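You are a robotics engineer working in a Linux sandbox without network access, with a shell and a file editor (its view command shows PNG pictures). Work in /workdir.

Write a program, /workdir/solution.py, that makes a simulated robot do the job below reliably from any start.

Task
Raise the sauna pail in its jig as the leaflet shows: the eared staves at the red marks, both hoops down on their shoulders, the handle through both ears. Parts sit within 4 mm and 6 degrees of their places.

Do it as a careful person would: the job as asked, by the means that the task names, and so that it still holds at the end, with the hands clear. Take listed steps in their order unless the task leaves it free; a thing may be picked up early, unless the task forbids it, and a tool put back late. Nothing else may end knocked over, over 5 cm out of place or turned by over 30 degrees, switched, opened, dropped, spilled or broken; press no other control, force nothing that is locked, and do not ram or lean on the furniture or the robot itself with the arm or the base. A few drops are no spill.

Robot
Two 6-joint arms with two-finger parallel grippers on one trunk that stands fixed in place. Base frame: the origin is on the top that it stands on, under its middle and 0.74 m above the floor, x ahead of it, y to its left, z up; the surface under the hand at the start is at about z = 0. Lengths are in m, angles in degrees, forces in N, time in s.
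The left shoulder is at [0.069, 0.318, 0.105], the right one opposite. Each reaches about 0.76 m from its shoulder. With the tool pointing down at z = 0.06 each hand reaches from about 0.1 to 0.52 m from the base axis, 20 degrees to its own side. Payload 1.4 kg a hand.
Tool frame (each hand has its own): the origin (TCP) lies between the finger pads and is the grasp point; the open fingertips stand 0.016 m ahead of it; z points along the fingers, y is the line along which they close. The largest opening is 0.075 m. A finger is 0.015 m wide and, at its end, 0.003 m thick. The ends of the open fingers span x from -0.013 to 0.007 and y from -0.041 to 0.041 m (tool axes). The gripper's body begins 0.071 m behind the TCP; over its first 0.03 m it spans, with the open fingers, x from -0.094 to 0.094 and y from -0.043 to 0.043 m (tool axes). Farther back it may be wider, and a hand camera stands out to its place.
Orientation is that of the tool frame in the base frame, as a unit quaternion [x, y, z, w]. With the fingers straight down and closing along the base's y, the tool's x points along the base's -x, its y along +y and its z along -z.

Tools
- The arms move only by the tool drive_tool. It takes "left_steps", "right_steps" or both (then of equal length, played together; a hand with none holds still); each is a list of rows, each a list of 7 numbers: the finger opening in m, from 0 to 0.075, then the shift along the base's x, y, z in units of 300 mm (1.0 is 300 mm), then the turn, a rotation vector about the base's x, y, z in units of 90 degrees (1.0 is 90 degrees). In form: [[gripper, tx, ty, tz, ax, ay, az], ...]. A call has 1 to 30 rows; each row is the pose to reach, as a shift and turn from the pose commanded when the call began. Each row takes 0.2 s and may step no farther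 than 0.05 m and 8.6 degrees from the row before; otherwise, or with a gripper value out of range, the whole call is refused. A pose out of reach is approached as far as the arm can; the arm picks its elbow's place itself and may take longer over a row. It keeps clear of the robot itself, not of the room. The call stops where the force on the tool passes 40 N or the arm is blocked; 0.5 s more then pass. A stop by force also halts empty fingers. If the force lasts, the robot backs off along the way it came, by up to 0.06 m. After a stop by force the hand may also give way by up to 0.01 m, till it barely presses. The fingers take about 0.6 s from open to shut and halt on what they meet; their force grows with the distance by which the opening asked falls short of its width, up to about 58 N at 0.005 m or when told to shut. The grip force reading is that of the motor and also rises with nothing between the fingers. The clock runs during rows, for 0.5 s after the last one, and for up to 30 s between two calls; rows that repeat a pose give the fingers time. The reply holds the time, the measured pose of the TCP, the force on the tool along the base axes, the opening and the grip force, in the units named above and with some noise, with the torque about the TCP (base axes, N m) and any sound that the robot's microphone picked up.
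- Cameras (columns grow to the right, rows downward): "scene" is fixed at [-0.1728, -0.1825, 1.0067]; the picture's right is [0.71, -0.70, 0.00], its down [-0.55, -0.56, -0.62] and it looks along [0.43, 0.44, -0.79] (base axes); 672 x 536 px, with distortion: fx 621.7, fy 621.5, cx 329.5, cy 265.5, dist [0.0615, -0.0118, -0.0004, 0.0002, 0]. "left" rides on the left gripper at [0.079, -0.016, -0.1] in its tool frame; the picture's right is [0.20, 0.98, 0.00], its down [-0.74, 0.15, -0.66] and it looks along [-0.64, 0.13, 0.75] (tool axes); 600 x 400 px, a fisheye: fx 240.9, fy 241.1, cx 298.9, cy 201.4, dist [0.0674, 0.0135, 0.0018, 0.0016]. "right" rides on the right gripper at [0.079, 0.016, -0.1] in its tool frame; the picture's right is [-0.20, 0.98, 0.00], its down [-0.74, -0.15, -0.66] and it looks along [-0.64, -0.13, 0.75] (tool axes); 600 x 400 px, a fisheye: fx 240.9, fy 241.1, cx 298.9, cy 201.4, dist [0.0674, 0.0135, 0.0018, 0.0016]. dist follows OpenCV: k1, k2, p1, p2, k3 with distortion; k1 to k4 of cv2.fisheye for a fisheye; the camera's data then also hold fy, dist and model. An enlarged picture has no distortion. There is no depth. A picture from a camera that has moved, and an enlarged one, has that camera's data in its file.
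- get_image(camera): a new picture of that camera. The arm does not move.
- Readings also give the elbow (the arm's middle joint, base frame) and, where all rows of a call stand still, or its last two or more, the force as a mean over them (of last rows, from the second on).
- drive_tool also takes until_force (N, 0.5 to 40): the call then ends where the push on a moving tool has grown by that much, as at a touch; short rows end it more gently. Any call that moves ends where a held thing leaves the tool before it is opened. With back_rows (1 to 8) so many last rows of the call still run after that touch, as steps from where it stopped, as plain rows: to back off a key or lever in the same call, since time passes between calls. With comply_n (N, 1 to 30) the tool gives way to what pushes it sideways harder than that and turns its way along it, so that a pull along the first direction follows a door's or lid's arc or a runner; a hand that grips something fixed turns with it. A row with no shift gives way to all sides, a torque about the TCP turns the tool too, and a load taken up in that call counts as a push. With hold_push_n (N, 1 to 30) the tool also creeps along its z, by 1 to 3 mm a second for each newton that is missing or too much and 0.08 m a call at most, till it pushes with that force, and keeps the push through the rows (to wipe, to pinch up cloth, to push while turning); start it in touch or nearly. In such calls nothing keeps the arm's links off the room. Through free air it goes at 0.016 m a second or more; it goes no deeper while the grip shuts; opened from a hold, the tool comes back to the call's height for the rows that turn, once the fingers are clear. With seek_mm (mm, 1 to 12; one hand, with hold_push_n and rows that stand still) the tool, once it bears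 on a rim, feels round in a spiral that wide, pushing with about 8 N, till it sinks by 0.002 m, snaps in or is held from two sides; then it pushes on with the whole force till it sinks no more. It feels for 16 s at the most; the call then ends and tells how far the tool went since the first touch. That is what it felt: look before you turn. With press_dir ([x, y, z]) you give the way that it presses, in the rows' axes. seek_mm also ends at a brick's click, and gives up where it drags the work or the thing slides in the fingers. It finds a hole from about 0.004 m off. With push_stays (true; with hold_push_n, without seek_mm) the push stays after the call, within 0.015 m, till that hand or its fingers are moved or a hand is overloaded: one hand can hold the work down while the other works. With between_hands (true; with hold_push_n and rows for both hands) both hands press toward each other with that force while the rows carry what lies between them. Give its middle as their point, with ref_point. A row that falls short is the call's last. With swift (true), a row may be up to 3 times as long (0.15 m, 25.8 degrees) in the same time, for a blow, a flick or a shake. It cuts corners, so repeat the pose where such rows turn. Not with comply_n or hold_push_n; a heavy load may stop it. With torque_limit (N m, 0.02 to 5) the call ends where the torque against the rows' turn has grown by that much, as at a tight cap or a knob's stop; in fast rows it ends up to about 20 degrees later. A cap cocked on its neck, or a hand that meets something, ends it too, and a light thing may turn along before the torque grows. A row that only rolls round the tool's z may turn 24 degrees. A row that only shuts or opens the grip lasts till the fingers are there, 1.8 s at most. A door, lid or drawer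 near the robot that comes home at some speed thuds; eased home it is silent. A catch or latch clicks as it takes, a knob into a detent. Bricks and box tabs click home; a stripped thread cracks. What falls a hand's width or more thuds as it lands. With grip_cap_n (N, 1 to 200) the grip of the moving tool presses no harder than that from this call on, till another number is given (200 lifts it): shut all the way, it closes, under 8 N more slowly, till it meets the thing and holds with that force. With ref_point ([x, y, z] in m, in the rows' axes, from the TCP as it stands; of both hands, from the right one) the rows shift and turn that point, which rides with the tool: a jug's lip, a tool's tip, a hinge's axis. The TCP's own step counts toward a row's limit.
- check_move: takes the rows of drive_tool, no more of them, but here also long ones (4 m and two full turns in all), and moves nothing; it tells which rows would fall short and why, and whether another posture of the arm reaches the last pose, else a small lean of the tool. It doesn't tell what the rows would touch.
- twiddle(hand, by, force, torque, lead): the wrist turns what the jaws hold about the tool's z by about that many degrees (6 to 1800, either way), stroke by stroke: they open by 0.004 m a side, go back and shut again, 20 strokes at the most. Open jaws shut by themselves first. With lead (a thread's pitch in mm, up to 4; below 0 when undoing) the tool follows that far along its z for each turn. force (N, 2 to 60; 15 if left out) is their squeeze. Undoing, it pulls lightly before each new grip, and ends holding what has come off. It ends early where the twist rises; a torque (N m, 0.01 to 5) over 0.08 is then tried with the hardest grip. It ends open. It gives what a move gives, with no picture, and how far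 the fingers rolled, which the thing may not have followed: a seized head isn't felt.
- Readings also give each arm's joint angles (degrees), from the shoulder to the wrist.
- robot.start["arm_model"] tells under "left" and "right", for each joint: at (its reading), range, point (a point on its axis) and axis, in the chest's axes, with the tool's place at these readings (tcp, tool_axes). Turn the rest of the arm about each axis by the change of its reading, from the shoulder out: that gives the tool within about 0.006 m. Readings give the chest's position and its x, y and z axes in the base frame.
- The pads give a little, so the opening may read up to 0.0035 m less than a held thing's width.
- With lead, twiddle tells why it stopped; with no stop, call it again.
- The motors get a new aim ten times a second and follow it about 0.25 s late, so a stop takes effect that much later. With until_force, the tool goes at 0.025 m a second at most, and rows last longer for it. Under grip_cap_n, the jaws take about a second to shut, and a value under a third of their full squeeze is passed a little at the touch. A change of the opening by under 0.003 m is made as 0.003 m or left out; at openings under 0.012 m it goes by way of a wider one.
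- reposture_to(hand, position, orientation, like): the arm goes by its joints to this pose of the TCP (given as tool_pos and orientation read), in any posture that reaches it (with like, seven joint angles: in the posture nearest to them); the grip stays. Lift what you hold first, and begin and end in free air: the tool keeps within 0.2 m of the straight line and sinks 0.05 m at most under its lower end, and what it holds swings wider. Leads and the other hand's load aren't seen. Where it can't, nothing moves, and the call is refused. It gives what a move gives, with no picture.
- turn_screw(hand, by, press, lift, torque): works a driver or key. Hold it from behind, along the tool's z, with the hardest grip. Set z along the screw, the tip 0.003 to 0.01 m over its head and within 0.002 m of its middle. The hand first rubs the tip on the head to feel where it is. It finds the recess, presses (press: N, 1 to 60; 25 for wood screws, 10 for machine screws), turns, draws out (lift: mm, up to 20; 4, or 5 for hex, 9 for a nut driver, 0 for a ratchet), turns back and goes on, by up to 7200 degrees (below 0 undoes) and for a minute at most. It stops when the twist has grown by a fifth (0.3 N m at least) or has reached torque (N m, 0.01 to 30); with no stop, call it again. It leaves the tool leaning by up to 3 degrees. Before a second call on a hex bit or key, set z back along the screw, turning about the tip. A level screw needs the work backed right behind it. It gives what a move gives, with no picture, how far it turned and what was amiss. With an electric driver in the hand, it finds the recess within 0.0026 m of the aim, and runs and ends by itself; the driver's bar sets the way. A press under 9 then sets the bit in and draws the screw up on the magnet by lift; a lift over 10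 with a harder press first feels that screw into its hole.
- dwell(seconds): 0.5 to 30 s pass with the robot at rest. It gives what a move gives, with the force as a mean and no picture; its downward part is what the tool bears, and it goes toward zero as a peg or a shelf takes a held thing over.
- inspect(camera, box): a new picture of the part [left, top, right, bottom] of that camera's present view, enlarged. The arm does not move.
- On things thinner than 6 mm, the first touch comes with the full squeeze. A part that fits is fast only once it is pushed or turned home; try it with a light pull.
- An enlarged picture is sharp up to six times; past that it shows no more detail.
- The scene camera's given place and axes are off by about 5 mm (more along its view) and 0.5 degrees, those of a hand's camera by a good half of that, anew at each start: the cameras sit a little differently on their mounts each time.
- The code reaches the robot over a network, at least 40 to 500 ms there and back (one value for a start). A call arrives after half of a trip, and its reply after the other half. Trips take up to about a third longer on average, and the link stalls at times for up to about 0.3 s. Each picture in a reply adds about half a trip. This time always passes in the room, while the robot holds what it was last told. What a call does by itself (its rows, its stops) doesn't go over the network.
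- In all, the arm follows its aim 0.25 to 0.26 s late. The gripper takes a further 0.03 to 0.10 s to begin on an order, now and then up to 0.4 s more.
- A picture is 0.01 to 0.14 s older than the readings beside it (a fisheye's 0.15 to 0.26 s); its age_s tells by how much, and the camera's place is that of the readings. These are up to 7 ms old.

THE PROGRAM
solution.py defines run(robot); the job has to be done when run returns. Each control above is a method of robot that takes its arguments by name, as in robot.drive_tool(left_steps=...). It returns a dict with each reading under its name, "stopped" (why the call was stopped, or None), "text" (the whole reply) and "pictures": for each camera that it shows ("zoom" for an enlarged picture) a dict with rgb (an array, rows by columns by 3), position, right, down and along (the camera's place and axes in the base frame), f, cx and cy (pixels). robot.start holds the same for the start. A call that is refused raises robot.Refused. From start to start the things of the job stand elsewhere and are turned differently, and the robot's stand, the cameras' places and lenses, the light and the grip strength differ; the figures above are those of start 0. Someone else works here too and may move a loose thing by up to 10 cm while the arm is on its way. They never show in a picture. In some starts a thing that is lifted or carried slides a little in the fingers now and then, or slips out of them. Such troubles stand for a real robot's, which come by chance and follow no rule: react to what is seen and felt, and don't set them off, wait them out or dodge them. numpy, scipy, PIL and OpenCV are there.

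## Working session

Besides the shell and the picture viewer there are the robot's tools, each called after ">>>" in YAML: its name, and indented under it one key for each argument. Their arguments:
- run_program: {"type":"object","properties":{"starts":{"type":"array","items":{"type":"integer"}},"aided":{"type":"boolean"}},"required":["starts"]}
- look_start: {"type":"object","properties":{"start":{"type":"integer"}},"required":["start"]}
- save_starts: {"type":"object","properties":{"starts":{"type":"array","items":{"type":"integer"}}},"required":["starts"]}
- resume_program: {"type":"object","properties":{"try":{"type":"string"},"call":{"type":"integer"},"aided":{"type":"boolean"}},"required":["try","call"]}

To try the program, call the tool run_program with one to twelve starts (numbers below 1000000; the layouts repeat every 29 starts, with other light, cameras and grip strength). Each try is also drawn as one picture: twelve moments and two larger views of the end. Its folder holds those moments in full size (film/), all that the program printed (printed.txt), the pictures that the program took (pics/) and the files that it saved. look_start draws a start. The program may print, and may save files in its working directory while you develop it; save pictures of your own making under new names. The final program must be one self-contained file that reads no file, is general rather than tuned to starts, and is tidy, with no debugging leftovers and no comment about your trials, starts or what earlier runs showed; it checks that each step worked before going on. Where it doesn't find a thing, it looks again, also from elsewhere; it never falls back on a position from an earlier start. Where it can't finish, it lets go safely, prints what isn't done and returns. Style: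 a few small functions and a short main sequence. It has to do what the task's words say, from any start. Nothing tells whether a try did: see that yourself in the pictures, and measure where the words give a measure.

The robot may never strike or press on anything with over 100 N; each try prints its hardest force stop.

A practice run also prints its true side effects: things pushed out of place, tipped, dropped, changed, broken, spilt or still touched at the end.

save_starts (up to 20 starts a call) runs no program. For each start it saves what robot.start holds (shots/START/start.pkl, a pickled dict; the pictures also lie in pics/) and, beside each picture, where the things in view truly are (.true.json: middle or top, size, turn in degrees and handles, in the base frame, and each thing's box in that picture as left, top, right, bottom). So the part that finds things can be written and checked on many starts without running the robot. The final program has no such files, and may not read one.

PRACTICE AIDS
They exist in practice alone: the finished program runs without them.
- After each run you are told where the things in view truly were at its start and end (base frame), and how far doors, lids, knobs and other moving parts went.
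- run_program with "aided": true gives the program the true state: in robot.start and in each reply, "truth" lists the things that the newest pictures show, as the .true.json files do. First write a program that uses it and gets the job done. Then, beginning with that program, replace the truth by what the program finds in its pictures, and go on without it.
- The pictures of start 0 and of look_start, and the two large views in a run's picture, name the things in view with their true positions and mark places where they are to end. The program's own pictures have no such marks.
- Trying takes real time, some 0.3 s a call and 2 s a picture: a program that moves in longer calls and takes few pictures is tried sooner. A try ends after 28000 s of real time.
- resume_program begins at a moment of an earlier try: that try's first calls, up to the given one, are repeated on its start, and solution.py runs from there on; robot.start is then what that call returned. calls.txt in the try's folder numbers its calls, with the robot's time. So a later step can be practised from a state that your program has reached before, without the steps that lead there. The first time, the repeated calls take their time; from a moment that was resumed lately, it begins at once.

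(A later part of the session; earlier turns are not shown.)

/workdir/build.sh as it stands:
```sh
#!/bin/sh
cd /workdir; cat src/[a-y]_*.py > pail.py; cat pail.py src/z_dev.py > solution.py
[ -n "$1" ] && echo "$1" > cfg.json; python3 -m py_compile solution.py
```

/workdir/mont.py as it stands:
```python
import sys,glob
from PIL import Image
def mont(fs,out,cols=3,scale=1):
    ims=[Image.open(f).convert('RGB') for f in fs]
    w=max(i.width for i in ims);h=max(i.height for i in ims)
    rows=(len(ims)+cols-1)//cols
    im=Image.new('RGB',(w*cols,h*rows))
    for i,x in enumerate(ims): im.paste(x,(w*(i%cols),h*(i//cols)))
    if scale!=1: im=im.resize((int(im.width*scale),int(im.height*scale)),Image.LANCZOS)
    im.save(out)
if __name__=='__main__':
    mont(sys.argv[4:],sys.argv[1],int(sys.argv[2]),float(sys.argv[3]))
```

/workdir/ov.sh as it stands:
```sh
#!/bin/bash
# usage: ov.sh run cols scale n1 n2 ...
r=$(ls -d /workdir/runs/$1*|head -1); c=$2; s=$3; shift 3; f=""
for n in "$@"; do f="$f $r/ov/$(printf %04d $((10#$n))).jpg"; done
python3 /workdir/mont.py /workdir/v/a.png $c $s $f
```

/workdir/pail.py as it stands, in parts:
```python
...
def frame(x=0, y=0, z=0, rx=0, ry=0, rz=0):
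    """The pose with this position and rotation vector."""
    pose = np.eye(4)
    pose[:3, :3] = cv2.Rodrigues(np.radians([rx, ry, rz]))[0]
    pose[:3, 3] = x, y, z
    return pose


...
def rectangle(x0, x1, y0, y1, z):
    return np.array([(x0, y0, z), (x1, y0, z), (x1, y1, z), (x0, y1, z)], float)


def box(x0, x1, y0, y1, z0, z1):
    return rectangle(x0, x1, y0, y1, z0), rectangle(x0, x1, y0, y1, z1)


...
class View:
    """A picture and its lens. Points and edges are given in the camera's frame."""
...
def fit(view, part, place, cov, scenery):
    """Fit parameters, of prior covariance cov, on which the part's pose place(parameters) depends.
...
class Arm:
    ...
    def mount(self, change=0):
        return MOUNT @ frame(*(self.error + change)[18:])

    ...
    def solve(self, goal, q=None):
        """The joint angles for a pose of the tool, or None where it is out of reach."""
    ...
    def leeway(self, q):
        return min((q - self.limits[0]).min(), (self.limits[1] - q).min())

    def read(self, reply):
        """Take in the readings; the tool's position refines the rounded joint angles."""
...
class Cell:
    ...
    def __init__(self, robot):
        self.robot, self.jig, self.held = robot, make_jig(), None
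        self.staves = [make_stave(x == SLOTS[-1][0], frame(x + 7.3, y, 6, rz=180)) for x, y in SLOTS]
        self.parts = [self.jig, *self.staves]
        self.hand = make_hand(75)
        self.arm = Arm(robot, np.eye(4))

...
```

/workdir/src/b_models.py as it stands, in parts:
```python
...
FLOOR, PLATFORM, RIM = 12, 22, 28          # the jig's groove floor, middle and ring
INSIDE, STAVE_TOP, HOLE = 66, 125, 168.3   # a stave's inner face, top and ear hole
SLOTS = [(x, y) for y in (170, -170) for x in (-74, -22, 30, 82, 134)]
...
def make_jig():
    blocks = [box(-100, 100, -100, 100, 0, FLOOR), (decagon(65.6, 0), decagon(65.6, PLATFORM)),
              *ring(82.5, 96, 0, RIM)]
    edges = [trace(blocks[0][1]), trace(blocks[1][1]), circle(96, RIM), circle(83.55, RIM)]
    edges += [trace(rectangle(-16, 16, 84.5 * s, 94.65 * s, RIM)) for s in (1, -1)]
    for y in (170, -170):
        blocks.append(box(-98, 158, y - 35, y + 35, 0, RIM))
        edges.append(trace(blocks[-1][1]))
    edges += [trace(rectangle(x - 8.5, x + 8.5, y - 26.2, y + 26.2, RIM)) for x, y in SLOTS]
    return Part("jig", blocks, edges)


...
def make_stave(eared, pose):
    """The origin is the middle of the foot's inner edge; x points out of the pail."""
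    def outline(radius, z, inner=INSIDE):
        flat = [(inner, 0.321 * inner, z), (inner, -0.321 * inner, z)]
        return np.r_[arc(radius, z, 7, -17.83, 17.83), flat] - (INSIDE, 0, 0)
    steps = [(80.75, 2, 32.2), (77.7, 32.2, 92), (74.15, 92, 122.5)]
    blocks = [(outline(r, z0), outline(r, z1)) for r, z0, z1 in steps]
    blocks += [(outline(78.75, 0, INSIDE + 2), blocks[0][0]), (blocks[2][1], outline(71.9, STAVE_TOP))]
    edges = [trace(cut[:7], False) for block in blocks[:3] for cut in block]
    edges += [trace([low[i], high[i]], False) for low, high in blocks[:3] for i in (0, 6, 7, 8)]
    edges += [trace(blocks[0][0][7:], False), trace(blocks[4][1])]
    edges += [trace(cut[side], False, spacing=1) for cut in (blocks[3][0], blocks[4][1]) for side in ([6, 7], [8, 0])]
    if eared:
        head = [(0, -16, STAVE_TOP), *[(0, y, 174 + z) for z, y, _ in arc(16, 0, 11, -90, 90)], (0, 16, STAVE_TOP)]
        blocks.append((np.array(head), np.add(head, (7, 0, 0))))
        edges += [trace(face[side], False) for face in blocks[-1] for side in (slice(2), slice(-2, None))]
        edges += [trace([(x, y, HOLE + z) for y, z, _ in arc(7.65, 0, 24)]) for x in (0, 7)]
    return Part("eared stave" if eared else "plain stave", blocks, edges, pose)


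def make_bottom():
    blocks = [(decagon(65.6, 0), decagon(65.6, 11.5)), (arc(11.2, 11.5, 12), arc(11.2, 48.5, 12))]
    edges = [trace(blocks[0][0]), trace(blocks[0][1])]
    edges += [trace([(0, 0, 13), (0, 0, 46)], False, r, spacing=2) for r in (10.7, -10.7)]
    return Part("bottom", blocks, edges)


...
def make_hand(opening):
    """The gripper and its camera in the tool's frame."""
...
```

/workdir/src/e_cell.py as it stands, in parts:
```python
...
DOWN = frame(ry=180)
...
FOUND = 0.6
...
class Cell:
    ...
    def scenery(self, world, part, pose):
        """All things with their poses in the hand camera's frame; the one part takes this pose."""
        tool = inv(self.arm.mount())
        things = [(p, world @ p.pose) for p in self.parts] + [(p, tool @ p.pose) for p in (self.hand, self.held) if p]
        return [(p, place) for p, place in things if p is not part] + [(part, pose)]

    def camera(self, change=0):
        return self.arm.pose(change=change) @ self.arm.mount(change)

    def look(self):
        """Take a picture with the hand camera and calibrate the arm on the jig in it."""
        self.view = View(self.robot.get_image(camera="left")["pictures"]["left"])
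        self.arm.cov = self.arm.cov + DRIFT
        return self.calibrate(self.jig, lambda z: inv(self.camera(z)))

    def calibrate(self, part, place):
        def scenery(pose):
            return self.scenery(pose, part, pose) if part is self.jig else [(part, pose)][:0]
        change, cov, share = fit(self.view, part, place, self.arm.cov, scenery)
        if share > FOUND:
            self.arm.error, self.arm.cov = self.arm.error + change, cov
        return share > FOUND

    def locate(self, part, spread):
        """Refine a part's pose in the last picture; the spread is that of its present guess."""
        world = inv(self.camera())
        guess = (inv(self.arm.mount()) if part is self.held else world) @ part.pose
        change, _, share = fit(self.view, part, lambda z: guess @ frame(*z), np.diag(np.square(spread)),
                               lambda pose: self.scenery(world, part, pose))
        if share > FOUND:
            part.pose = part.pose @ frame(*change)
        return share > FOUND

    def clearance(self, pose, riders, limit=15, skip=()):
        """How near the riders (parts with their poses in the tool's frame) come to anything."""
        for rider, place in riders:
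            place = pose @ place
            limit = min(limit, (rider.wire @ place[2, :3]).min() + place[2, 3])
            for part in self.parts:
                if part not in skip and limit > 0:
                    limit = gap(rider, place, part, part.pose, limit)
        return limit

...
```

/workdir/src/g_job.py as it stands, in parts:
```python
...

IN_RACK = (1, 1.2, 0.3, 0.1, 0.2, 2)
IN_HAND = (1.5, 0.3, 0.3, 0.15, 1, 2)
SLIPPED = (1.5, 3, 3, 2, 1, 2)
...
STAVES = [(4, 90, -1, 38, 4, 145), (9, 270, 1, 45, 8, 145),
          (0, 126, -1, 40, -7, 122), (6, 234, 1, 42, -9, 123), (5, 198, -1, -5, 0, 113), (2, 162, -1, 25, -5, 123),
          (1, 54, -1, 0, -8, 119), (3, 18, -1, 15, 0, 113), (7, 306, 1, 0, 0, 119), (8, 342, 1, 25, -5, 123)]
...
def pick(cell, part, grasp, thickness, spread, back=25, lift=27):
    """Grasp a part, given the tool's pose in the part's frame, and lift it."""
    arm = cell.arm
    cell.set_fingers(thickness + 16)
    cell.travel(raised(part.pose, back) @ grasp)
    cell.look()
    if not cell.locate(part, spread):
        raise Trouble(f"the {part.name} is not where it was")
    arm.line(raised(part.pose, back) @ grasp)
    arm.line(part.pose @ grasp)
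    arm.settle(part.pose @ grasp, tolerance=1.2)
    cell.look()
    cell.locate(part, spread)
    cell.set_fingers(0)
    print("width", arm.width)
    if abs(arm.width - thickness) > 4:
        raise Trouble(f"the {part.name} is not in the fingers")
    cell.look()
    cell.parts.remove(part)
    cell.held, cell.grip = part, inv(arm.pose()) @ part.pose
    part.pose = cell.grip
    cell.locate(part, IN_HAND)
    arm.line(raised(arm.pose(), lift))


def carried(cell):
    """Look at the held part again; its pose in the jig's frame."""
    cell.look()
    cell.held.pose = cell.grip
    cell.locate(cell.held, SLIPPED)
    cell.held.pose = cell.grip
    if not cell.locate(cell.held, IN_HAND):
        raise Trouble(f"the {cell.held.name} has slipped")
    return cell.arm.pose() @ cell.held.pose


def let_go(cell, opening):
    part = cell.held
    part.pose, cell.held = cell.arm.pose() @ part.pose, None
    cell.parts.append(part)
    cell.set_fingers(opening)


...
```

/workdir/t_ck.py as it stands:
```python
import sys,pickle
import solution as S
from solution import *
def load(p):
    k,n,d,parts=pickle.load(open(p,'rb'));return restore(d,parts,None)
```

```bash
cd /workdir; python3 - <<'EOF'
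s=open('src/b_models.py').read()
s=s.replace("box(-100, 100, -100, 100, 0, FLOOR)","box(-99.9, 99.9, -99.9, 99.9, 0, FLOOR - 0.6)").replace("rectangle(x - 8.5, x + 8.5, y - 26.2, y + 26.2, RIM)","rectangle(x - 8.3, x + 8.3, y - 26.3, y + 26.3, RIM)")
s=s.replace("[(80.75, 2, 32.2), (77.7, 32.2, 92), (74.15, 92, 122.5)]","[(80.8, 2, 32), (77.7, 32, 92), (74.2, 92, 122.5)]").replace("outline(78.75, 0,","outline(78.8, 0,").replace("outline(71.9, STAVE_TOP)","outline(72, STAVE_TOP)").replace("66, 125, 168.3","66, 125, 168.5")
open('src/b_models.py','w').write(s)
s=open('src/e_cell.py').read()
s=s.replace("frame(x + 7.3, y, 6, rz=180)","frame(x + 7.4, y, 6.2, rz=180)")
open('src/e_cell.py','w').write(s)
EOF
./build.sh; cat > t_hand.py <<'EOF'
from pail import *
import pickle,glob,sys
np.set_printoptions(precision=2,suppress=True,linewidth=200)
pic=pickle.load(open('shots/10/start.pkl','rb'))['pictures']['left']
F=[pickle.load(open(f,'rb'))|{'run':f[:16]} for f in sorted(glob.glob('runs/016_start10/fits/*.pkl'))]
J={d['n']:d for d in F if d['name']=='jig'}
jig=make_jig()
def view(n): return View(pic|{'rgb':cv2.imread(f"runs/016_start10/fits/v{n:04d}.png")[:,:,::-1]})
def scen(d):
    sc=[]
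    for n,m in d['scenery']:
        if 'stave' in n: sc.append((make_stave('eared' in n,None),m))
        if n=='hand': sc.append((make_hand(round(d['width'])),m))
        if n=='bottom': sc.append((make_bottom(),m))
    return sc
for slot,ns in ((4,(67,69,72,76,80)),(9,(95,97,100,107,112)),(0,(127,129,131,133,137)),(6,(152,154,156,165))):
    d=J[ns[0]];W=d['pose']@frame(z=-1);sc=scen(d);st=make_stave(slot in(4,9),None)
    ch,_,sh=fit(view(ns[0]),jig,lambda z:frame(*z)@W,np.diag(np.square([.5,.5,.5,.2,.2,.2])),lambda p:sc+[(jig,p)]);W=frame(*ch)@W
    P=W@frame(SLOTS[slot][0]+7.4,SLOTS[slot][1],6.2,rz=180);print(slot,ch,sh)
    for n in ns:
        d=J[n];oth=[(p,m) for p,m in scen(d) if norm(m[:3,3]-P[:3,3])>8]+[(jig,d['pose'])];o=[]
        for sp in ((1.5,.4,.3,.15,1,2),(1.5,3,3,2,1,2)):
            c,cov,s=fit(view(n),st,lambda z:P@frame(*z),np.diag(np.square(sp)),lambda q:oth+[(st,q)]);o+=[c,round(s,2)]
        print('  ',n,*o,np.sqrt(np.diag(cov)))
EOF
python3 t_hand.py
```

```text
4 [-0.12 -0.05  0.14  0.03 -0.02  0.01] 0.9162011173184358
   67 [ 0.31  0.21 -0.17 -0.05 -0.04  0.28] 0.76 [ 0.16  1.52 -0.03  0.03 -0.03  0.33] 0.75 [0.24 1.43 0.69 0.59 0.11 0.22]
   69 [ 0.5   0.28 -0.16 -0.05 -0.13  0.23] 0.8 [ 0.3   2.18  0.19  0.38 -0.09  0.33] 0.84 [0.2  1.32 0.67 0.51 0.09 0.22]
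   72 [ 0.67  0.31 -0.14 -0.05 -0.21  0.36] 0.82 [ 0.33  3.34  0.47  0.56 -0.15  0.53] 0.85 [0.19 1.24 0.65 0.49 0.09 0.22]
   76 [ 0.68  0.25 -0.13 -0.04 -0.22  0.36] 0.81 [ 0.4   2.99  0.43  0.48 -0.18  0.53] 0.83 [0.19 1.28 0.66 0.5  0.09 0.22]
   80 [ 0.72  0.33 -0.18 -0.06 -0.25  0.32] 0.81 [ 0.43  2.94  0.24  0.53 -0.19  0.5 ] 0.86 [0.19 1.24 0.66 0.49 0.09 0.22]
9 [-0.02 -0.01  0.03 -0.02 -0.    0.03] 0.9375
   95 [ 0.22 -0.05  0.02 -0.03  0.21  0.27] 0.74 [ 0.44 -1.51 -0.49 -0.95  0.08  0.17] 0.79 [0.2  1.13 0.67 0.62 0.12 0.34]
   97 [ 0.64 -0.02  0.06 -0.02  0.07  0.06] 0.76 [ 0.81 -2.01 -0.32 -0.98 -0.05  0.3 ] 0.77 [0.2  1.16 0.66 0.62 0.12 0.33]
   100 [ 1.18 -0.05  0.09 -0.03 -0.11 -0.13] 0.65 [ 1.43 -2.24  0.26 -0.61 -0.2   0.16] 0.69 [0.2  1.04 0.68 0.68 0.12 0.36]
   107 [ 1.31 -0.06  0.05 -0.02 -0.19 -0.06] 0.64 [ 1.55 -1.54 -0.15 -0.7  -0.31 -0.07] 0.68 [0.2  1.03 0.75 0.71 0.13 0.37]
   112 [ 1.32 -0.02  0.06 -0.03 -0.2  -0.12] 0.67 [ 1.56 -1.12 -0.46 -0.92 -0.37 -0.17] 0.69 [0.21 1.05 0.67 0.65 0.13 0.35]
0 [ 0.06 -0.18  0.19 -0.02  0.02  0.02] 0.8870967741935484
   127 [-0.3   0.12 -0.15 -0.02 -0.1  -0.1 ] 0.79 [-0.51  1.41 -0.1   0.26 -0.02  0.04] 0.79 [0.23 1.34 0.44 0.61 0.14 0.24]
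   129 [-0.88 -0.08 -0.14 -0.03  0.21 -0.23] 0.79 [-0.84 -0.46 -0.25 -0.13  0.21 -0.24] 0.8 [0.12 0.45 0.5  0.58 0.12 0.21]
   131 [-1.22 -0.01 -0.02 -0.    0.39 -0.05] 0.73 [-1.22 -0.04 -0.03 -0.02  0.39 -0.03] 0.73 [0.12 0.39 0.47 0.57 0.12 0.22]
   133 [-1.57  0.02  0.02 -0.01  0.48 -0.67] 0.77 [-1.64  0.23  0.64 -0.97  0.29 -0.85] 0.75 [0.18 0.41 0.58 0.69 0.14 0.43]
   137 [-1.69  0.02  0.07 -0.01  0.48 -0.76] 0.75 [-1.82  0.28  0.52 -0.47  0.38 -1.12] 0.8 [0.18 0.39 0.52 0.6  0.13 0.43]
6 [-0.14 -0.15 -0.   -0.04 -0.01  0.03] 0.8818181818181818
   152 [ 0.08 -0.18 -0.03 -0.01  0.37  0.91] 0.74 [ 0.21 -1.42 -1.13 -1.97  0.21  0.56] 0.8 [0.16 0.7  0.24 0.37 0.12 0.29]
   154 [-0.07 -0.1   0.03 -0.01  0.52  0.76] 0.74 [-0.08 -0.57 -1.33 -1.74  0.39  0.57] 0.72 [0.13 0.55 0.27 0.38 0.11 0.3 ]
   156 [-0.23 -0.05  0.06  0.    0.71  0.49] 0.72 [-0.24 -0.14  0.18  0.09  0.73  0.53] 0.72 [0.13 0.35 0.27 0.35 0.11 0.33]
   165 [-0.44 -0.07  0.16 -0.01  0.52  1.2 ] 0.62 [-0.45 -0.28  0.41  0.2   0.55  1.32] 0.59 [0.14 0.34 0.25 0.33 0.11 0.32]
```

```bash
cd /workdir; python3 - <<'EOF'
s=open('src/g_job.py').read()
s=s.replace("IN_RACK = (1, 1.2, 0.3, 0.1, 0.2, 2)\nIN_HAND = (1.5, 0.3, 0.3, 0.15, 1, 2)","IN_RACK = (0.7, 0.2, 0.2, 0.05, 0.2, 1.5)\nIN_HAND = (1.5, 0.4, 0.3, 0.15, 1, 2)")
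s=s.replace("if not cell.locate(cell.held, IN_HAND):","if not cell.locate(cell.held, IN_HAND, 0.45):")
s=s.replace("if not cell.locate(part, spread):","if not cell.locate(part, spread, 0.5):")
open('src/g_job.py','w').write(s)
s=open('src/e_cell.py').read()
s=s.replace("def locate(self, part, spread):","def locate(self, part, spread, least=FOUND):").replace("""        if share > FOUND:
            part.pose = part.pose @ frame(*change)
        return share > FOUND""","""        if share > least:
            part.pose = part.pose @ frame(*change)
        return share > least""")
open('src/e_cell.py','w').write(s)
EOF
./build.sh '{"keep":1}'
```

```text
(no output)
```

>>> run_program:
  starts: [10]

```text
start 10: the program ran to its end; ended at 446 s after 275 calls; force stops 0; side effects: pail stave1 is still touched; picture: runs/017_start10/film.png
truly, at the start (base frame, m): pail bottom middle [0.575, 0.64, 0.025], turned -85.0 degrees; plain stave middle [0.226, 0.52, 0.069], turned -90.0 degrees; plain stave middle [0.278, 0.52, 0.069], turned -90.0 degrees; plain stave middle [0.33, 0.52, 0.069], turned -90.0 degrees; plain stave middle [0.382, 0.52, 0.069], turned -90.0 degrees; eared stave middle [0.434, 0.519, 0.1], turned -90.0 degrees; plain stave middle [0.226, 0.18, 0.069], turned -90.0 degrees; plain stave middle [0.278, 0.18, 0.069], turned -90.0 degrees; plain stave middle [0.33, 0.18, 0.069], turned -90.0 degrees; plain stave middle [0.382, 0.18, 0.069], turned -90.0 degrees; eared stave middle [0.434, 0.18, 0.1], turned -90.0 degrees; broad hoop middle [0.265, 0.672, 0.011], turned -87.0 degrees; narrow hoop middle [0.231, 0.0, 0.007], turned -75.0 degrees; pail handle middle [0.44, 0.025, 0.027], turned -90.0 degrees; new leather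 middle [0.3, -0.365, 0.008], turned -90.0 degrees; new leather middle [0.25, -0.44, 0.008], turned -90.0 degrees
truly, at the end (base frame, m): pail bottom middle [0.3, 0.35, 0.047], turned -126.0 degrees; plain stave middle [0.258, 0.41, 0.075], turned -143.0 degrees; plain stave middle [0.344, 0.412, 0.095], turned 145.0 degrees; plain stave middle [0.23, 0.373, 0.075], turned -108.0 degrees; plain stave middle [0.382, 0.52, 0.069], turned -90.0 degrees; eared stave middle [0.3, 0.424, 0.106], turned 180.0 degrees; plain stave middle [0.23, 0.326, 0.075], turned -71.0 degrees; plain stave middle [0.257, 0.29, 0.075], turned -35.0 degrees; plain stave middle [0.33, 0.18, 0.069], turned -90.0 degrees; plain stave middle [0.382, 0.18, 0.069], turned -90.0 degrees; eared stave middle [0.3, 0.276, 0.106], turned 0.0 degrees; broad hoop middle [0.265, 0.672, 0.011], turned -87.0 degrees; narrow hoop middle [0.231, 0.0, 0.007], turned -75.0 degrees; pail handle middle [0.44, 0.025, 0.027], turned -90.0 degrees; new leather middle [0.3, -0.365, 0.008], turned -90.0 degrees; new leather middle [0.25, -0.44, 0.008], turned -90.0 degrees
79 n124 [-1.37  0.03 -0.    0.03  0.66  0.08]
   settle 0.38 in 3
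   [246] jig 0.92 n334 [ 0.26  0.05  0.27  0.02 -0.12  0.03]
   [246] plain stave 0.79 n109 [-1.2  -1.45 -0.63 -0.1   0.52 -0.76]
   [246] plain stave 0.83 n111 [-1.36 -0.08 -0.01  0.02  0.62 -0.06]
over [ 0.69 -0.39 20.89 -0.16  0.27 -0.12]
   [248] jig 0.92 n331 [ 0.15 -0.02  0.08 -0.02  0.   -0.03]
   [248] plain stave 0.80 n96 [-1.08 -2.02 -0.27 -0.54  0.47 -0.67]
   [248] plain stave 0.77 n97 [-1.5  -0.05 -0.01 -0.01  0.62 -0.61]
down [ 0.1  -0.12  0.23 -0.03  0.15 -0.63]
   [251] jig 0.91 n343 [-0.28 -0.07 -0.09 -0.02  0.06 -0.05]
   [251] plain stave 0.75 n111 [ 0.24 -0.15  0.11 -0.08 -0.41  0.95]
free [ 0.35 -0.27  0.34 -0.11 -0.26  0.32]
== 8 the stave at 54 degrees: call 251, 743s
   route 34 rows 0.6s
   [255] jig 0.94 n457 [ 0.34  0.04 -0.53 -0.05  0.07 -0.06]
   [255] plain stave 0.77 n147 [ 0.06 -0.   -0.01  0.   -0.05 -0.18]
   settle 0.97 in 1
   [259] jig 0.93 n451 [ 0.32  0.15 -0.21 -0.02 -0.05 -0.02]
   [259] plain stave 0.75 n148 [-0.04  0.02 -0.03 -0.   -0.11  0.04]
width 7.0
   [261] jig 0.94 n452 [-0.43  0.11 -0.09 -0.03  0.1   0.01]
   [261] plain stave 0.80 n114 [-0.28 -0.02  0.    0.02  0.22 -0.35]
   [263] jig 0.96 n448 [ 0.09  0.01  0.1   0.04 -0.04 -0.02]
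   [263] plain stave 0.83 n149 [-0.69  0.05 -0.92  0.26  0.43 -0.55]
   [263] plain stave 0.83 n149 [-0.73  0.13 -0.02  0.02  0.41 -0.46]
   route 25 rows 0.8s
   [265] jig 0.86 n570 [ 0.08 -0.02 -0.3  -0.1   0.04  0.1 ]
   [265] plain stave 0.76 n147 [-1.   -0.32 -1.31  0.19  0.61 -0.85]
   [265] plain stave 0.74 n146 [-1.05  0.01 -0.04 -0.02  0.54 -0.86]
   settle 0.60 in 3
   [269] jig 0.93 n600 [ 0.21  0.03  0.05  0.02  0.01 -0.01]
   [269] plain stave 0.73 n103 [-0.58 -1.99 -0.67 -0.52  0.28 -1.22]
   [269] plain stave 0.68 n102 [-1.09 -0.26  0.02  0.    0.47 -1.29]
   settle 0.58 in 5
   [275] jig 0.93 n612 [ 0.04  0.12  0.18  0.06 -0.03  0.06]
   [275] plain stave 0.40 n65 [-1.66 -6.6   2.07  0.01  1.85  4.29]
   [275] plain stave 0.40 n63 [-2.97 -0.18  0.03 -0.    2.17  5.91]
call 275
Traceback (most recent call last):
  File "solution.py", line 879, in run
    step(cell, *args)
    ~~~~^^^^^^^^^^^^^
  File "solution.py", line 784, in place_stave
    print("over", offset(inv(seat) @ carried(cell), np.eye(4)))
                                     ~~~~~~~^^^^^^
  File "solution.py", line 741, in carried
    raise Trouble(f"the {cell.held.name} has slipped")
<run_path>.Trouble: the plain stave has slipped
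```

```bash
cd /workdir; grep -E "^(==|over|down|free|bottom|width)" runs/017_start10/printed.txt; ./ov.sh 017 2 0.8 246 265 269 275
```

```text
== 0 finding the jig: call 0, 0s
== 1 the bottom: call 10, 50s
width 21.0
bottom [-0.21  0.09  0.29 -0.07 -0.17 -0.03]
== 2 the stave at 90 degrees: call 65, 189s
width 6.2
over [ 0.55  0.99 18.94  0.24  0.1   0.02]
down [ 0.36  1.05  0.19  0.03 -0.02  0.15]
free [ 0.45  1.24 -0.02 -0.38 -0.11  0.3 ]
== 3 the stave at 270 degrees: call 102, 304s
width 6.2
over [ 1.29  0.05 20.65 -0.25  0.    0.18]
down [-0.35  0.02 -0.22  0.03 -0.13  0.02]
free [-0.35  0.02 -0.22  0.03 -0.13  0.02]
== 4 the stave at 126 degrees: call 142, 424s
width 6.8
over [ 1.66 -0.42 20.74  0.1   0.02  0.1 ]
down [ 0.08 -0.82  0.25 -0.29  0.28  0.54]
free [ 0.04 -0.39  0.29  0.08 -0.21  0.83]
== 5 the stave at 234 degrees: call 168, 497s
width 6.8
over [ 1.24  0.11 19.18 -0.06 -0.15 -0.03]
down [ 0.06 -0.58 -0.1  -0.07 -0.3  -0.05]
free [ 0.07 -0.83 -0.42 -0.39 -0.35  0.45]
== 6 the stave at 198 degrees: call 195, 569s
width 7.0
over [ 0.98  0.14 20.24  0.    0.25  0.03]
down [-0.22 -0.16 -0.09  0.08  0.24  0.84]
free [-0.26  0.02 -0.64  0.26  0.25  0.85]
== 7 the stave at 162 degrees: call 223, 657s
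width 6.8
over [ 0.69 -0.39 20.89 -0.16  0.27 -0.12]
down [ 0.1  -0.12  0.23 -0.03  0.15 -0.63]
free [ 0.35 -0.27  0.34 -0.11 -0.26  0.32]
== 8 the stave at 54 degrees: call 251, 743s
width 7.0
```

View /workdir/v/a.png

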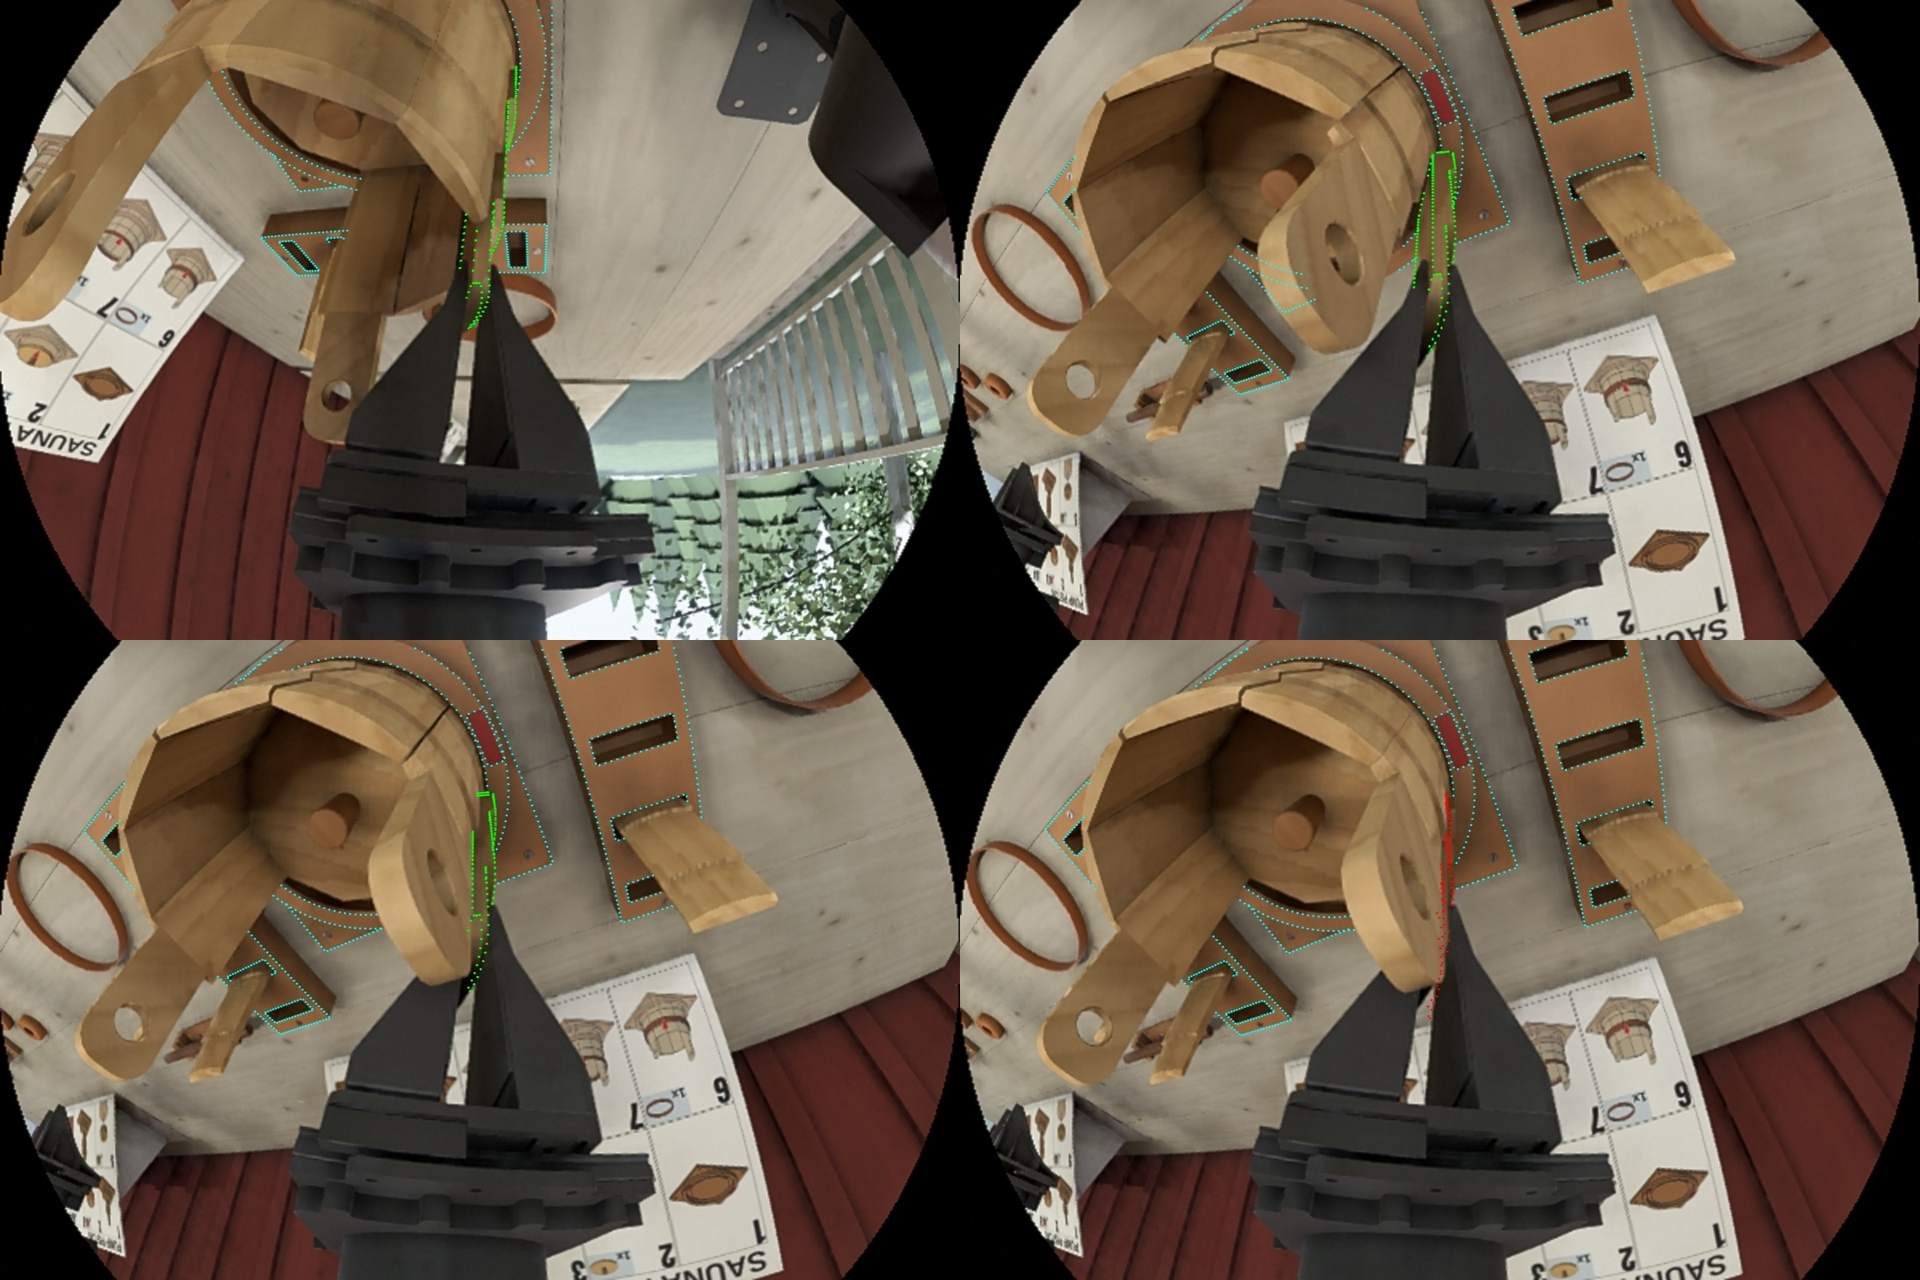

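```bash
cd /workdir; python3 - <<'EOF'
s=open('src/g_job.py').read()
a=s.index('def carried'); b=s.index('def let_go')
s=s[:a]+'''def carried(cell):
    """Look at the held part again, which may have slid in the fingers; its pose in the jig's frame."""
    cell.look()
    part = cell.held
    (steady, share), (slid, slid_share) = (cell.measure(part, cell.grip, spread) for spread in (IN_HAND, SLIPPED))
    if slid_share > max(FOUND, share) + 0.1:
        cell.grip = part.pose = slid
    elif share > FOUND + 0.1:
        part.pose = steady
    return cell.arm.pose() @ part.pose


'''+s[b:]
open('src/g_job.py','w').write(s)
s=open('src/e_cell.py').read()
a=s.index('    def locate'); b=s.index('    def clearance')
s=s[:a]+'''    def measure(self, part, guess, spread):
        """A part's pose in the last picture, from a guess of this spread, and the share of edges found."""
        world = inv(self.camera())
        seen = (inv(self.arm.mount()) if part is self.held else world) @ guess
        change, _, share = fit(self.view, part, lambda z: seen @ frame(*z), np.diag(np.square(spread)),
                               lambda pose: self.scenery(world, part, pose))
        return guess @ frame(*change), share

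    def locate(self, part, spread, least=FOUND):
        pose, share = self.measure(part, part.pose, spread)
        if share > least:
            part.pose = pose
        return share > least

'''+s[b:]
open('src/e_cell.py','w').write(s)
EOF
./build.sh '{"keep":1,"resume":"/workdir/runs/017_start10/ck08.pkl"}'
cat > t_hoop.py <<'EOF'
from t_ck import *
c=load('runs/017_start10/ck08.pkl');a=c.arm
for slot,t,*_ in STAVES: c.staves[slot].pose=frame(rz=t)@frame(66.2,0,12)
hand=make_hand(10)
for name,Ri,h,low in (('broad',78.9,22,92),('narrow',75.75,14,129)):
  for th in (180,195,210,225,165,150,135,0,30,-30):
    for side in(1,-1):
      out=[]
      for tilt in range(-30,46,10):
        g=frame(rz=th)@frame(Ri+.9,0,h-6,rz=90*side)@DOWN@frame(ry=-tilt)@frame(z=-14)
        le=[];cl=[]
        for z in (208,185,150,low):
            q=a.solve(frame(z=z)@g);le.append(-1 if q is None else int(a.leeway(q)));cl.append(c.clearance(frame(z=z)@g,[(make_hand(2),np.eye(4))],12))
        if le[2]>0 and min(cl[:3])>0: out.append(f"{tilt}: {le} {min(cl[:3]):.0f}/{cl[3]:.1f}")
      if out: print(name,th,side,' | '.join(out))
EOF
python3 t_hoop.py
```

```text
broad 210 1 20: [-1, -1, 1, 13] 12/-2.4
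broad 225 1 10: [-1, -1, 3, 16] 12/-5.4 | 20: [-1, -1, 7, 20] 12/-4.3 | 30: [-1, 3, 10, 22] 3/-1.8 | 40: [-1, 5, 12, 23] 1/-2.9
broad 225 -1 -30: [-1, -1, 2, 15] 6/-1.2 | -20: [-1, -1, 1, 13] 12/-2.8
broad 165 -1 10: [-1, -1, 1, 14] 12/-3.1 | 20: [-1, -1, 4, 16] 12/-3.2 | 30: [-1, -1, 5, 17] 12/-1.6 | 40: [-1, -1, 3, 15] 12/-3.3
broad 150 1 -30: [-1, -1, 5, 5] 10/-3.3
broad 150 -1 10: [-1, -1, 4, 17] 12/-2.9 | 20: [-1, 2, 10, 22] 12/-2.4 | 30: [3, 8, 15, 26] 12/-1.7 | 40: [7, 12, 18, 29] 12/-3.2
broad 135 -1 10: [-1, -1, 7, 19] 12/-5.3 | 20: [2, 7, 14, 27] 12/-4.3 | 30: [10, 15, 22, 33] 12/-1.8 | 40: [18, 22, 29, 36] 7/-2.9
broad 30 1 -30: [-1, -1, 4, 17] 9/-3.3 | -20: [-1, -1, 3, 16] 10/-2.9 | -10: [-1, -1, 1, 14] 12/-2.4
broad 30 -1 20: [-1, -1, 1, 15] 12/-2.4 | 30: [-1, -1, 2, 15] 12/-3.1 | 40: [-1, -1, 1, 15] 12/-3.2
broad -30 1 10: [-1, -1, 3, 16] 12/-1.6 | 20: [-1, -1, 8, 21] 12/-2.4 | 30: [-1, 4, 12, 26] 12/-3.1 | 40: [3, 8, 16, 29] 12/-3.2
broad -30 -1 -30: [1, 6, 14, 17] 9/-3.3 | -20: [-1, 2, 10, 12] 10/-2.9 | -10: [-1, -1, 5, 7] 12/-2.4
narrow 210 1 10: [-1, -1, 1, 6] 12/-0.5 | 20: [-1, -1, 2, 7] 12/-1.1 | 30: [-1, -1, 2, 6] 12/-1.6
narrow 225 1 10: [-1, -1, 5, 9] 7/-2.8 | 20: [-1, 2, 9, 13] 12/-1.1 | 30: [-1, 5, 12, 16] 4/-1.7 | 40: [2, 7, 13, 18] 3/-1.7
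narrow 225 -1 -30: [-1, -1, 4, 9] 4/-1.7 | -20: [-1, -1, 3, 7] 12/-1.5
narrow 165 -1 10: [-1, -1, 3, 8] 12/-0.8 | 20: [-1, -1, 6, 10] 12/-1.1 | 30: [-1, -1, 6, 11] 12/-1.7 | 40: [-1, -1, 5, 9] 12/-1.7
narrow 150 1 -30: [-1, 1, 6, 6] 11/-1.7
narrow 150 -1 10: [-1, -1, 6, 11] 12/-0.5 | 20: [-1, 4, 12, 16] 12/-1.1 | 30: [4, 9, 16, 20] 12/-1.6 | 40: [9, 13, 20, 24] 12/-1.6
narrow 135 -1 0: [-1, -1, 1, 6] 2/-4.6 | 10: [-1, 1, 8, 13] 7/-2.8 | 20: [3, 8, 16, 20] 12/-1.1 | 30: [11, 16, 23, 27] 12/-1.7 | 40: [19, 24, 30, 34] 5/-1.7
narrow 0 1 20: [-1, -1, 1, 6] 12/-0.3
narrow 0 -1 -30: [-1, -1, 2, 6] 12/-0.7 | -20: [-1, -1, 2, 7] 12/-0.5 | -10: [-1, -1, 1, 6] 12/-0.4
narrow 30 1 -30: [-1, -1, 6, 10] 4/-1.7 | -20: [-1, -1, 5, 10] 5/-1.3 | -10: [-1, -1, 3, 8] 9/-0.4
narrow 30 -1 10: [-1, -1, 2, 7] 12/-0.5 | 20: [-1, -1, 3, 8] 12/-1.1 | 30: [-1, -1, 4, 9] 12/-1.6 | 40: [-1, -1, 3, 8] 8/-1.6
narrow -30 1 10: [-1, -1, 5, 10] 12/-0.5 | 20: [-1, 1, 10, 15] 12/-1.1 | 30: [1, 6, 14, 19] 12/-1.6 | 40: [5, 10, 18, 23] 8/-1.6
narrow -30 -1 -30: [2, 8, 16, 17] 4/-1.7 | -20: [-1, 3, 11, 12] 5/-1.3 | -10: [-1, -1, 6, 6] 9/-0.4 | 0: [-1, -1, 1, 1] 11/-0.5
```

>>> resume_program:
  try: "017_start10"
  call: 251

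```text
start 10: the program ran to its end; ended at 582 s after 116 calls; force stops 0; side effects: none; picture: runs/018_start10/film.png
truly, at the start (base frame, m): pail bottom middle [0.575, 0.64, 0.025], turned -85.0 degrees; plain stave middle [0.226, 0.52, 0.069], turned -90.0 degrees; plain stave middle [0.278, 0.52, 0.069], turned -90.0 degrees; plain stave middle [0.33, 0.52, 0.069], turned -90.0 degrees; plain stave middle [0.382, 0.52, 0.069], turned -90.0 degrees; eared stave middle [0.434, 0.519, 0.1], turned -90.0 degrees; plain stave middle [0.226, 0.18, 0.069], turned -90.0 degrees; plain stave middle [0.278, 0.18, 0.069], turned -90.0 degrees; plain stave middle [0.33, 0.18, 0.069], turned -90.0 degrees; plain stave middle [0.382, 0.18, 0.069], turned -90.0 degrees; eared stave middle [0.434, 0.18, 0.1], turned -90.0 degrees; broad hoop middle [0.265, 0.672, 0.011], turned -87.0 degrees; narrow hoop middle [0.231, 0.0, 0.007], turned -75.0 degrees; pail handle middle [0.44, 0.025, 0.027], turned -90.0 degrees; new leather middle [0.3, -0.365, 0.008], turned -90.0 degrees; new leather middle [0.25, -0.44, 0.008], turned -90.0 degrees
truly, at the end (base frame, m): pail bottom middle [0.3, 0.349, 0.047], turned -126.0 degrees; plain stave middle [0.257, 0.41, 0.075], turned -143.0 degrees; plain stave middle [0.343, 0.41, 0.075], turned 145.0 degrees; plain stave middle [0.23, 0.373, 0.075], turned -108.0 degrees; plain stave middle [0.37, 0.373, 0.075], turned 108.0 degrees; eared stave middle [0.3, 0.424, 0.106], turned -180.0 degrees; plain stave middle [0.23, 0.326, 0.075], turned -71.0 degrees; plain stave middle [0.257, 0.29, 0.075], turned -36.0 degrees; plain stave middle [0.342, 0.29, 0.075], turned 36.0 degrees; plain stave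 middle [0.37, 0.327, 0.075], turned 72.0 degrees; eared stave middle [0.299, 0.276, 0.106], turned -1.0 degrees; broad hoop middle [0.265, 0.672, 0.011], turned -87.0 degrees; narrow hoop middle [0.231, 0.0, 0.007], turned -75.0 degrees; pail handle middle [0.44, 0.025, 0.027], turned -90.0 degrees; new leather middle [0.3, -0.365, 0.008], turned -90.0 degrees; new leather middle [0.25, -0.44, 0.008], turned -90.0 degrees
ttle 0.56 in 2
   [335] jig 0.78 n378 [ 0.25 -0.06  0.07 -0.04 -0.12 -0.02]
   [335] plain stave 0.66 n137 [-0.87  0.21 -0.01 -0.07  0.74 -0.26]
   [335] plain stave 0.65 n135 [-0.85  0.05 -1.11 -0.71  0.65 -0.41]
over [ 1.95  0.88 20.67  0.13 -0.06 -0.19]
   [337] jig 0.83 n351 [-0.07  0.02 -0.01  0.01  0.05  0.01]
   [337] plain stave 0.60 n132 [-0.85 -0.34 -0.08  0.12  0.66 -1.65]
   [337] plain stave 0.60 n124 [-0.72 -2.2   2.38  0.11  0.84 -0.96]
down [ 0.5  -0.17  0.6   0.07  0.05 -0.11]
   [340] jig 0.82 n378 [ 0.05 -0.04  0.02 -0.01 -0.    0.03]
   [340] plain stave 0.64 n153 [-0.32 -1.06 -0.46 -0.76 -0.34 -0.27]
free [ 0.18 -1.22  0.14 -0.69 -0.29 -0.38]
== 11 the stave at 342 degrees: call 340, 281s
   route 25 rows 0.7s
   [343] jig 0.99 n336 [-0.21  0.1  -0.12  0.05  0.14  0.02]
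   [343] plain stave 0.71 n157 [ 0.22 -0.07 -0.06  0.01 -0.1  -0.43]
   settle 1.08 in 0
   [346] jig 0.99 n336 [-0.13 -0.44  0.12 -0.06  0.06 -0.06]
   [346] plain stave 0.76 n157 [-0.06 -0.01 -0.03 -0.01 -0.08  0.22]
width 6.8
   [348] jig 0.99 n336 [ 0.21  0.05 -0.02  0.02 -0.   -0.02]
   [348] plain stave 0.76 n139 [-0.11 -0.03  0.06 -0.06  0.69  0.12]
   [350] jig 0.98 n309 [-0.06  0.12  0.01 -0.    0.04  0.05]
   [350] plain stave 0.76 n169 [-0.3   0.05  0.08 -0.08  0.76  0.11]
   [350] plain stave 0.74 n169 [-0.29  0.07 -0.2  -0.34  0.71  0.1 ]
   route 34 rows 0.7s
   [353] jig 0.85 n131 [ 0.33  0.12 -0.    0.12 -0.11 -0.03]
   [353] plain stave 0.79 n169 [-0.77  0.09  0.08 -0.06  0.98  0.16]
   [353] plain stave 0.80 n168 [-0.76  0.21 -0.27 -0.32  0.93  0.12]
   settle 0.59 in 3
   [357] jig 0.93 n164 [ 0.31 -0.17 -0.93 -0.04  0.11  0.03]
   [357] plain stave 0.77 n150 [-0.64  0.18  0.07 -0.05  0.91  0.17]
   [357] plain stave 0.79 n149 [-0.61  0.84 -0.36 -0.09  0.86  0.04]
   settle 0.66 in 4
   [362] jig 0.88 n186 [-0.08 -0.06  0.2   0.02 -0.06  0.01]
   [362] plain stave 0.72 n135 [-0.73  0.13  0.1  -0.07  1.01 -0.07]
   [362] plain stave 0.74 n134 [-0.74  0.   -0.12 -0.32  0.99 -0.05]
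over [ 1.78  0.07 20.17  0.1  -0.05 -0.02]
   [364] jig 0.92 n198 [-0.18 -0.02  0.09  0.04 -0.02 -0.01]
   [364] plain stave 0.64 n118 [-0.38  0.06  0.07 -0.03  0.78  0.35]
   [364] plain stave 0.63 n106 [-0.46 -2.37 -1.81 -0.58  0.48 -2.39]
down [ 0.46 -0.23  0.67  0.15 -0.14 -0.02]
   [367] jig 0.93 n188 [-0.04  0.04  0.09 -0.01  0.    0.04]
   [367] plain stave 0.72 n138 [-0.   -0.17 -0.34  0.03  0.01  0.79]
free [ 0.46 -0.4   0.33  0.18 -0.14  0.76]
== end: call 367, 357s
```

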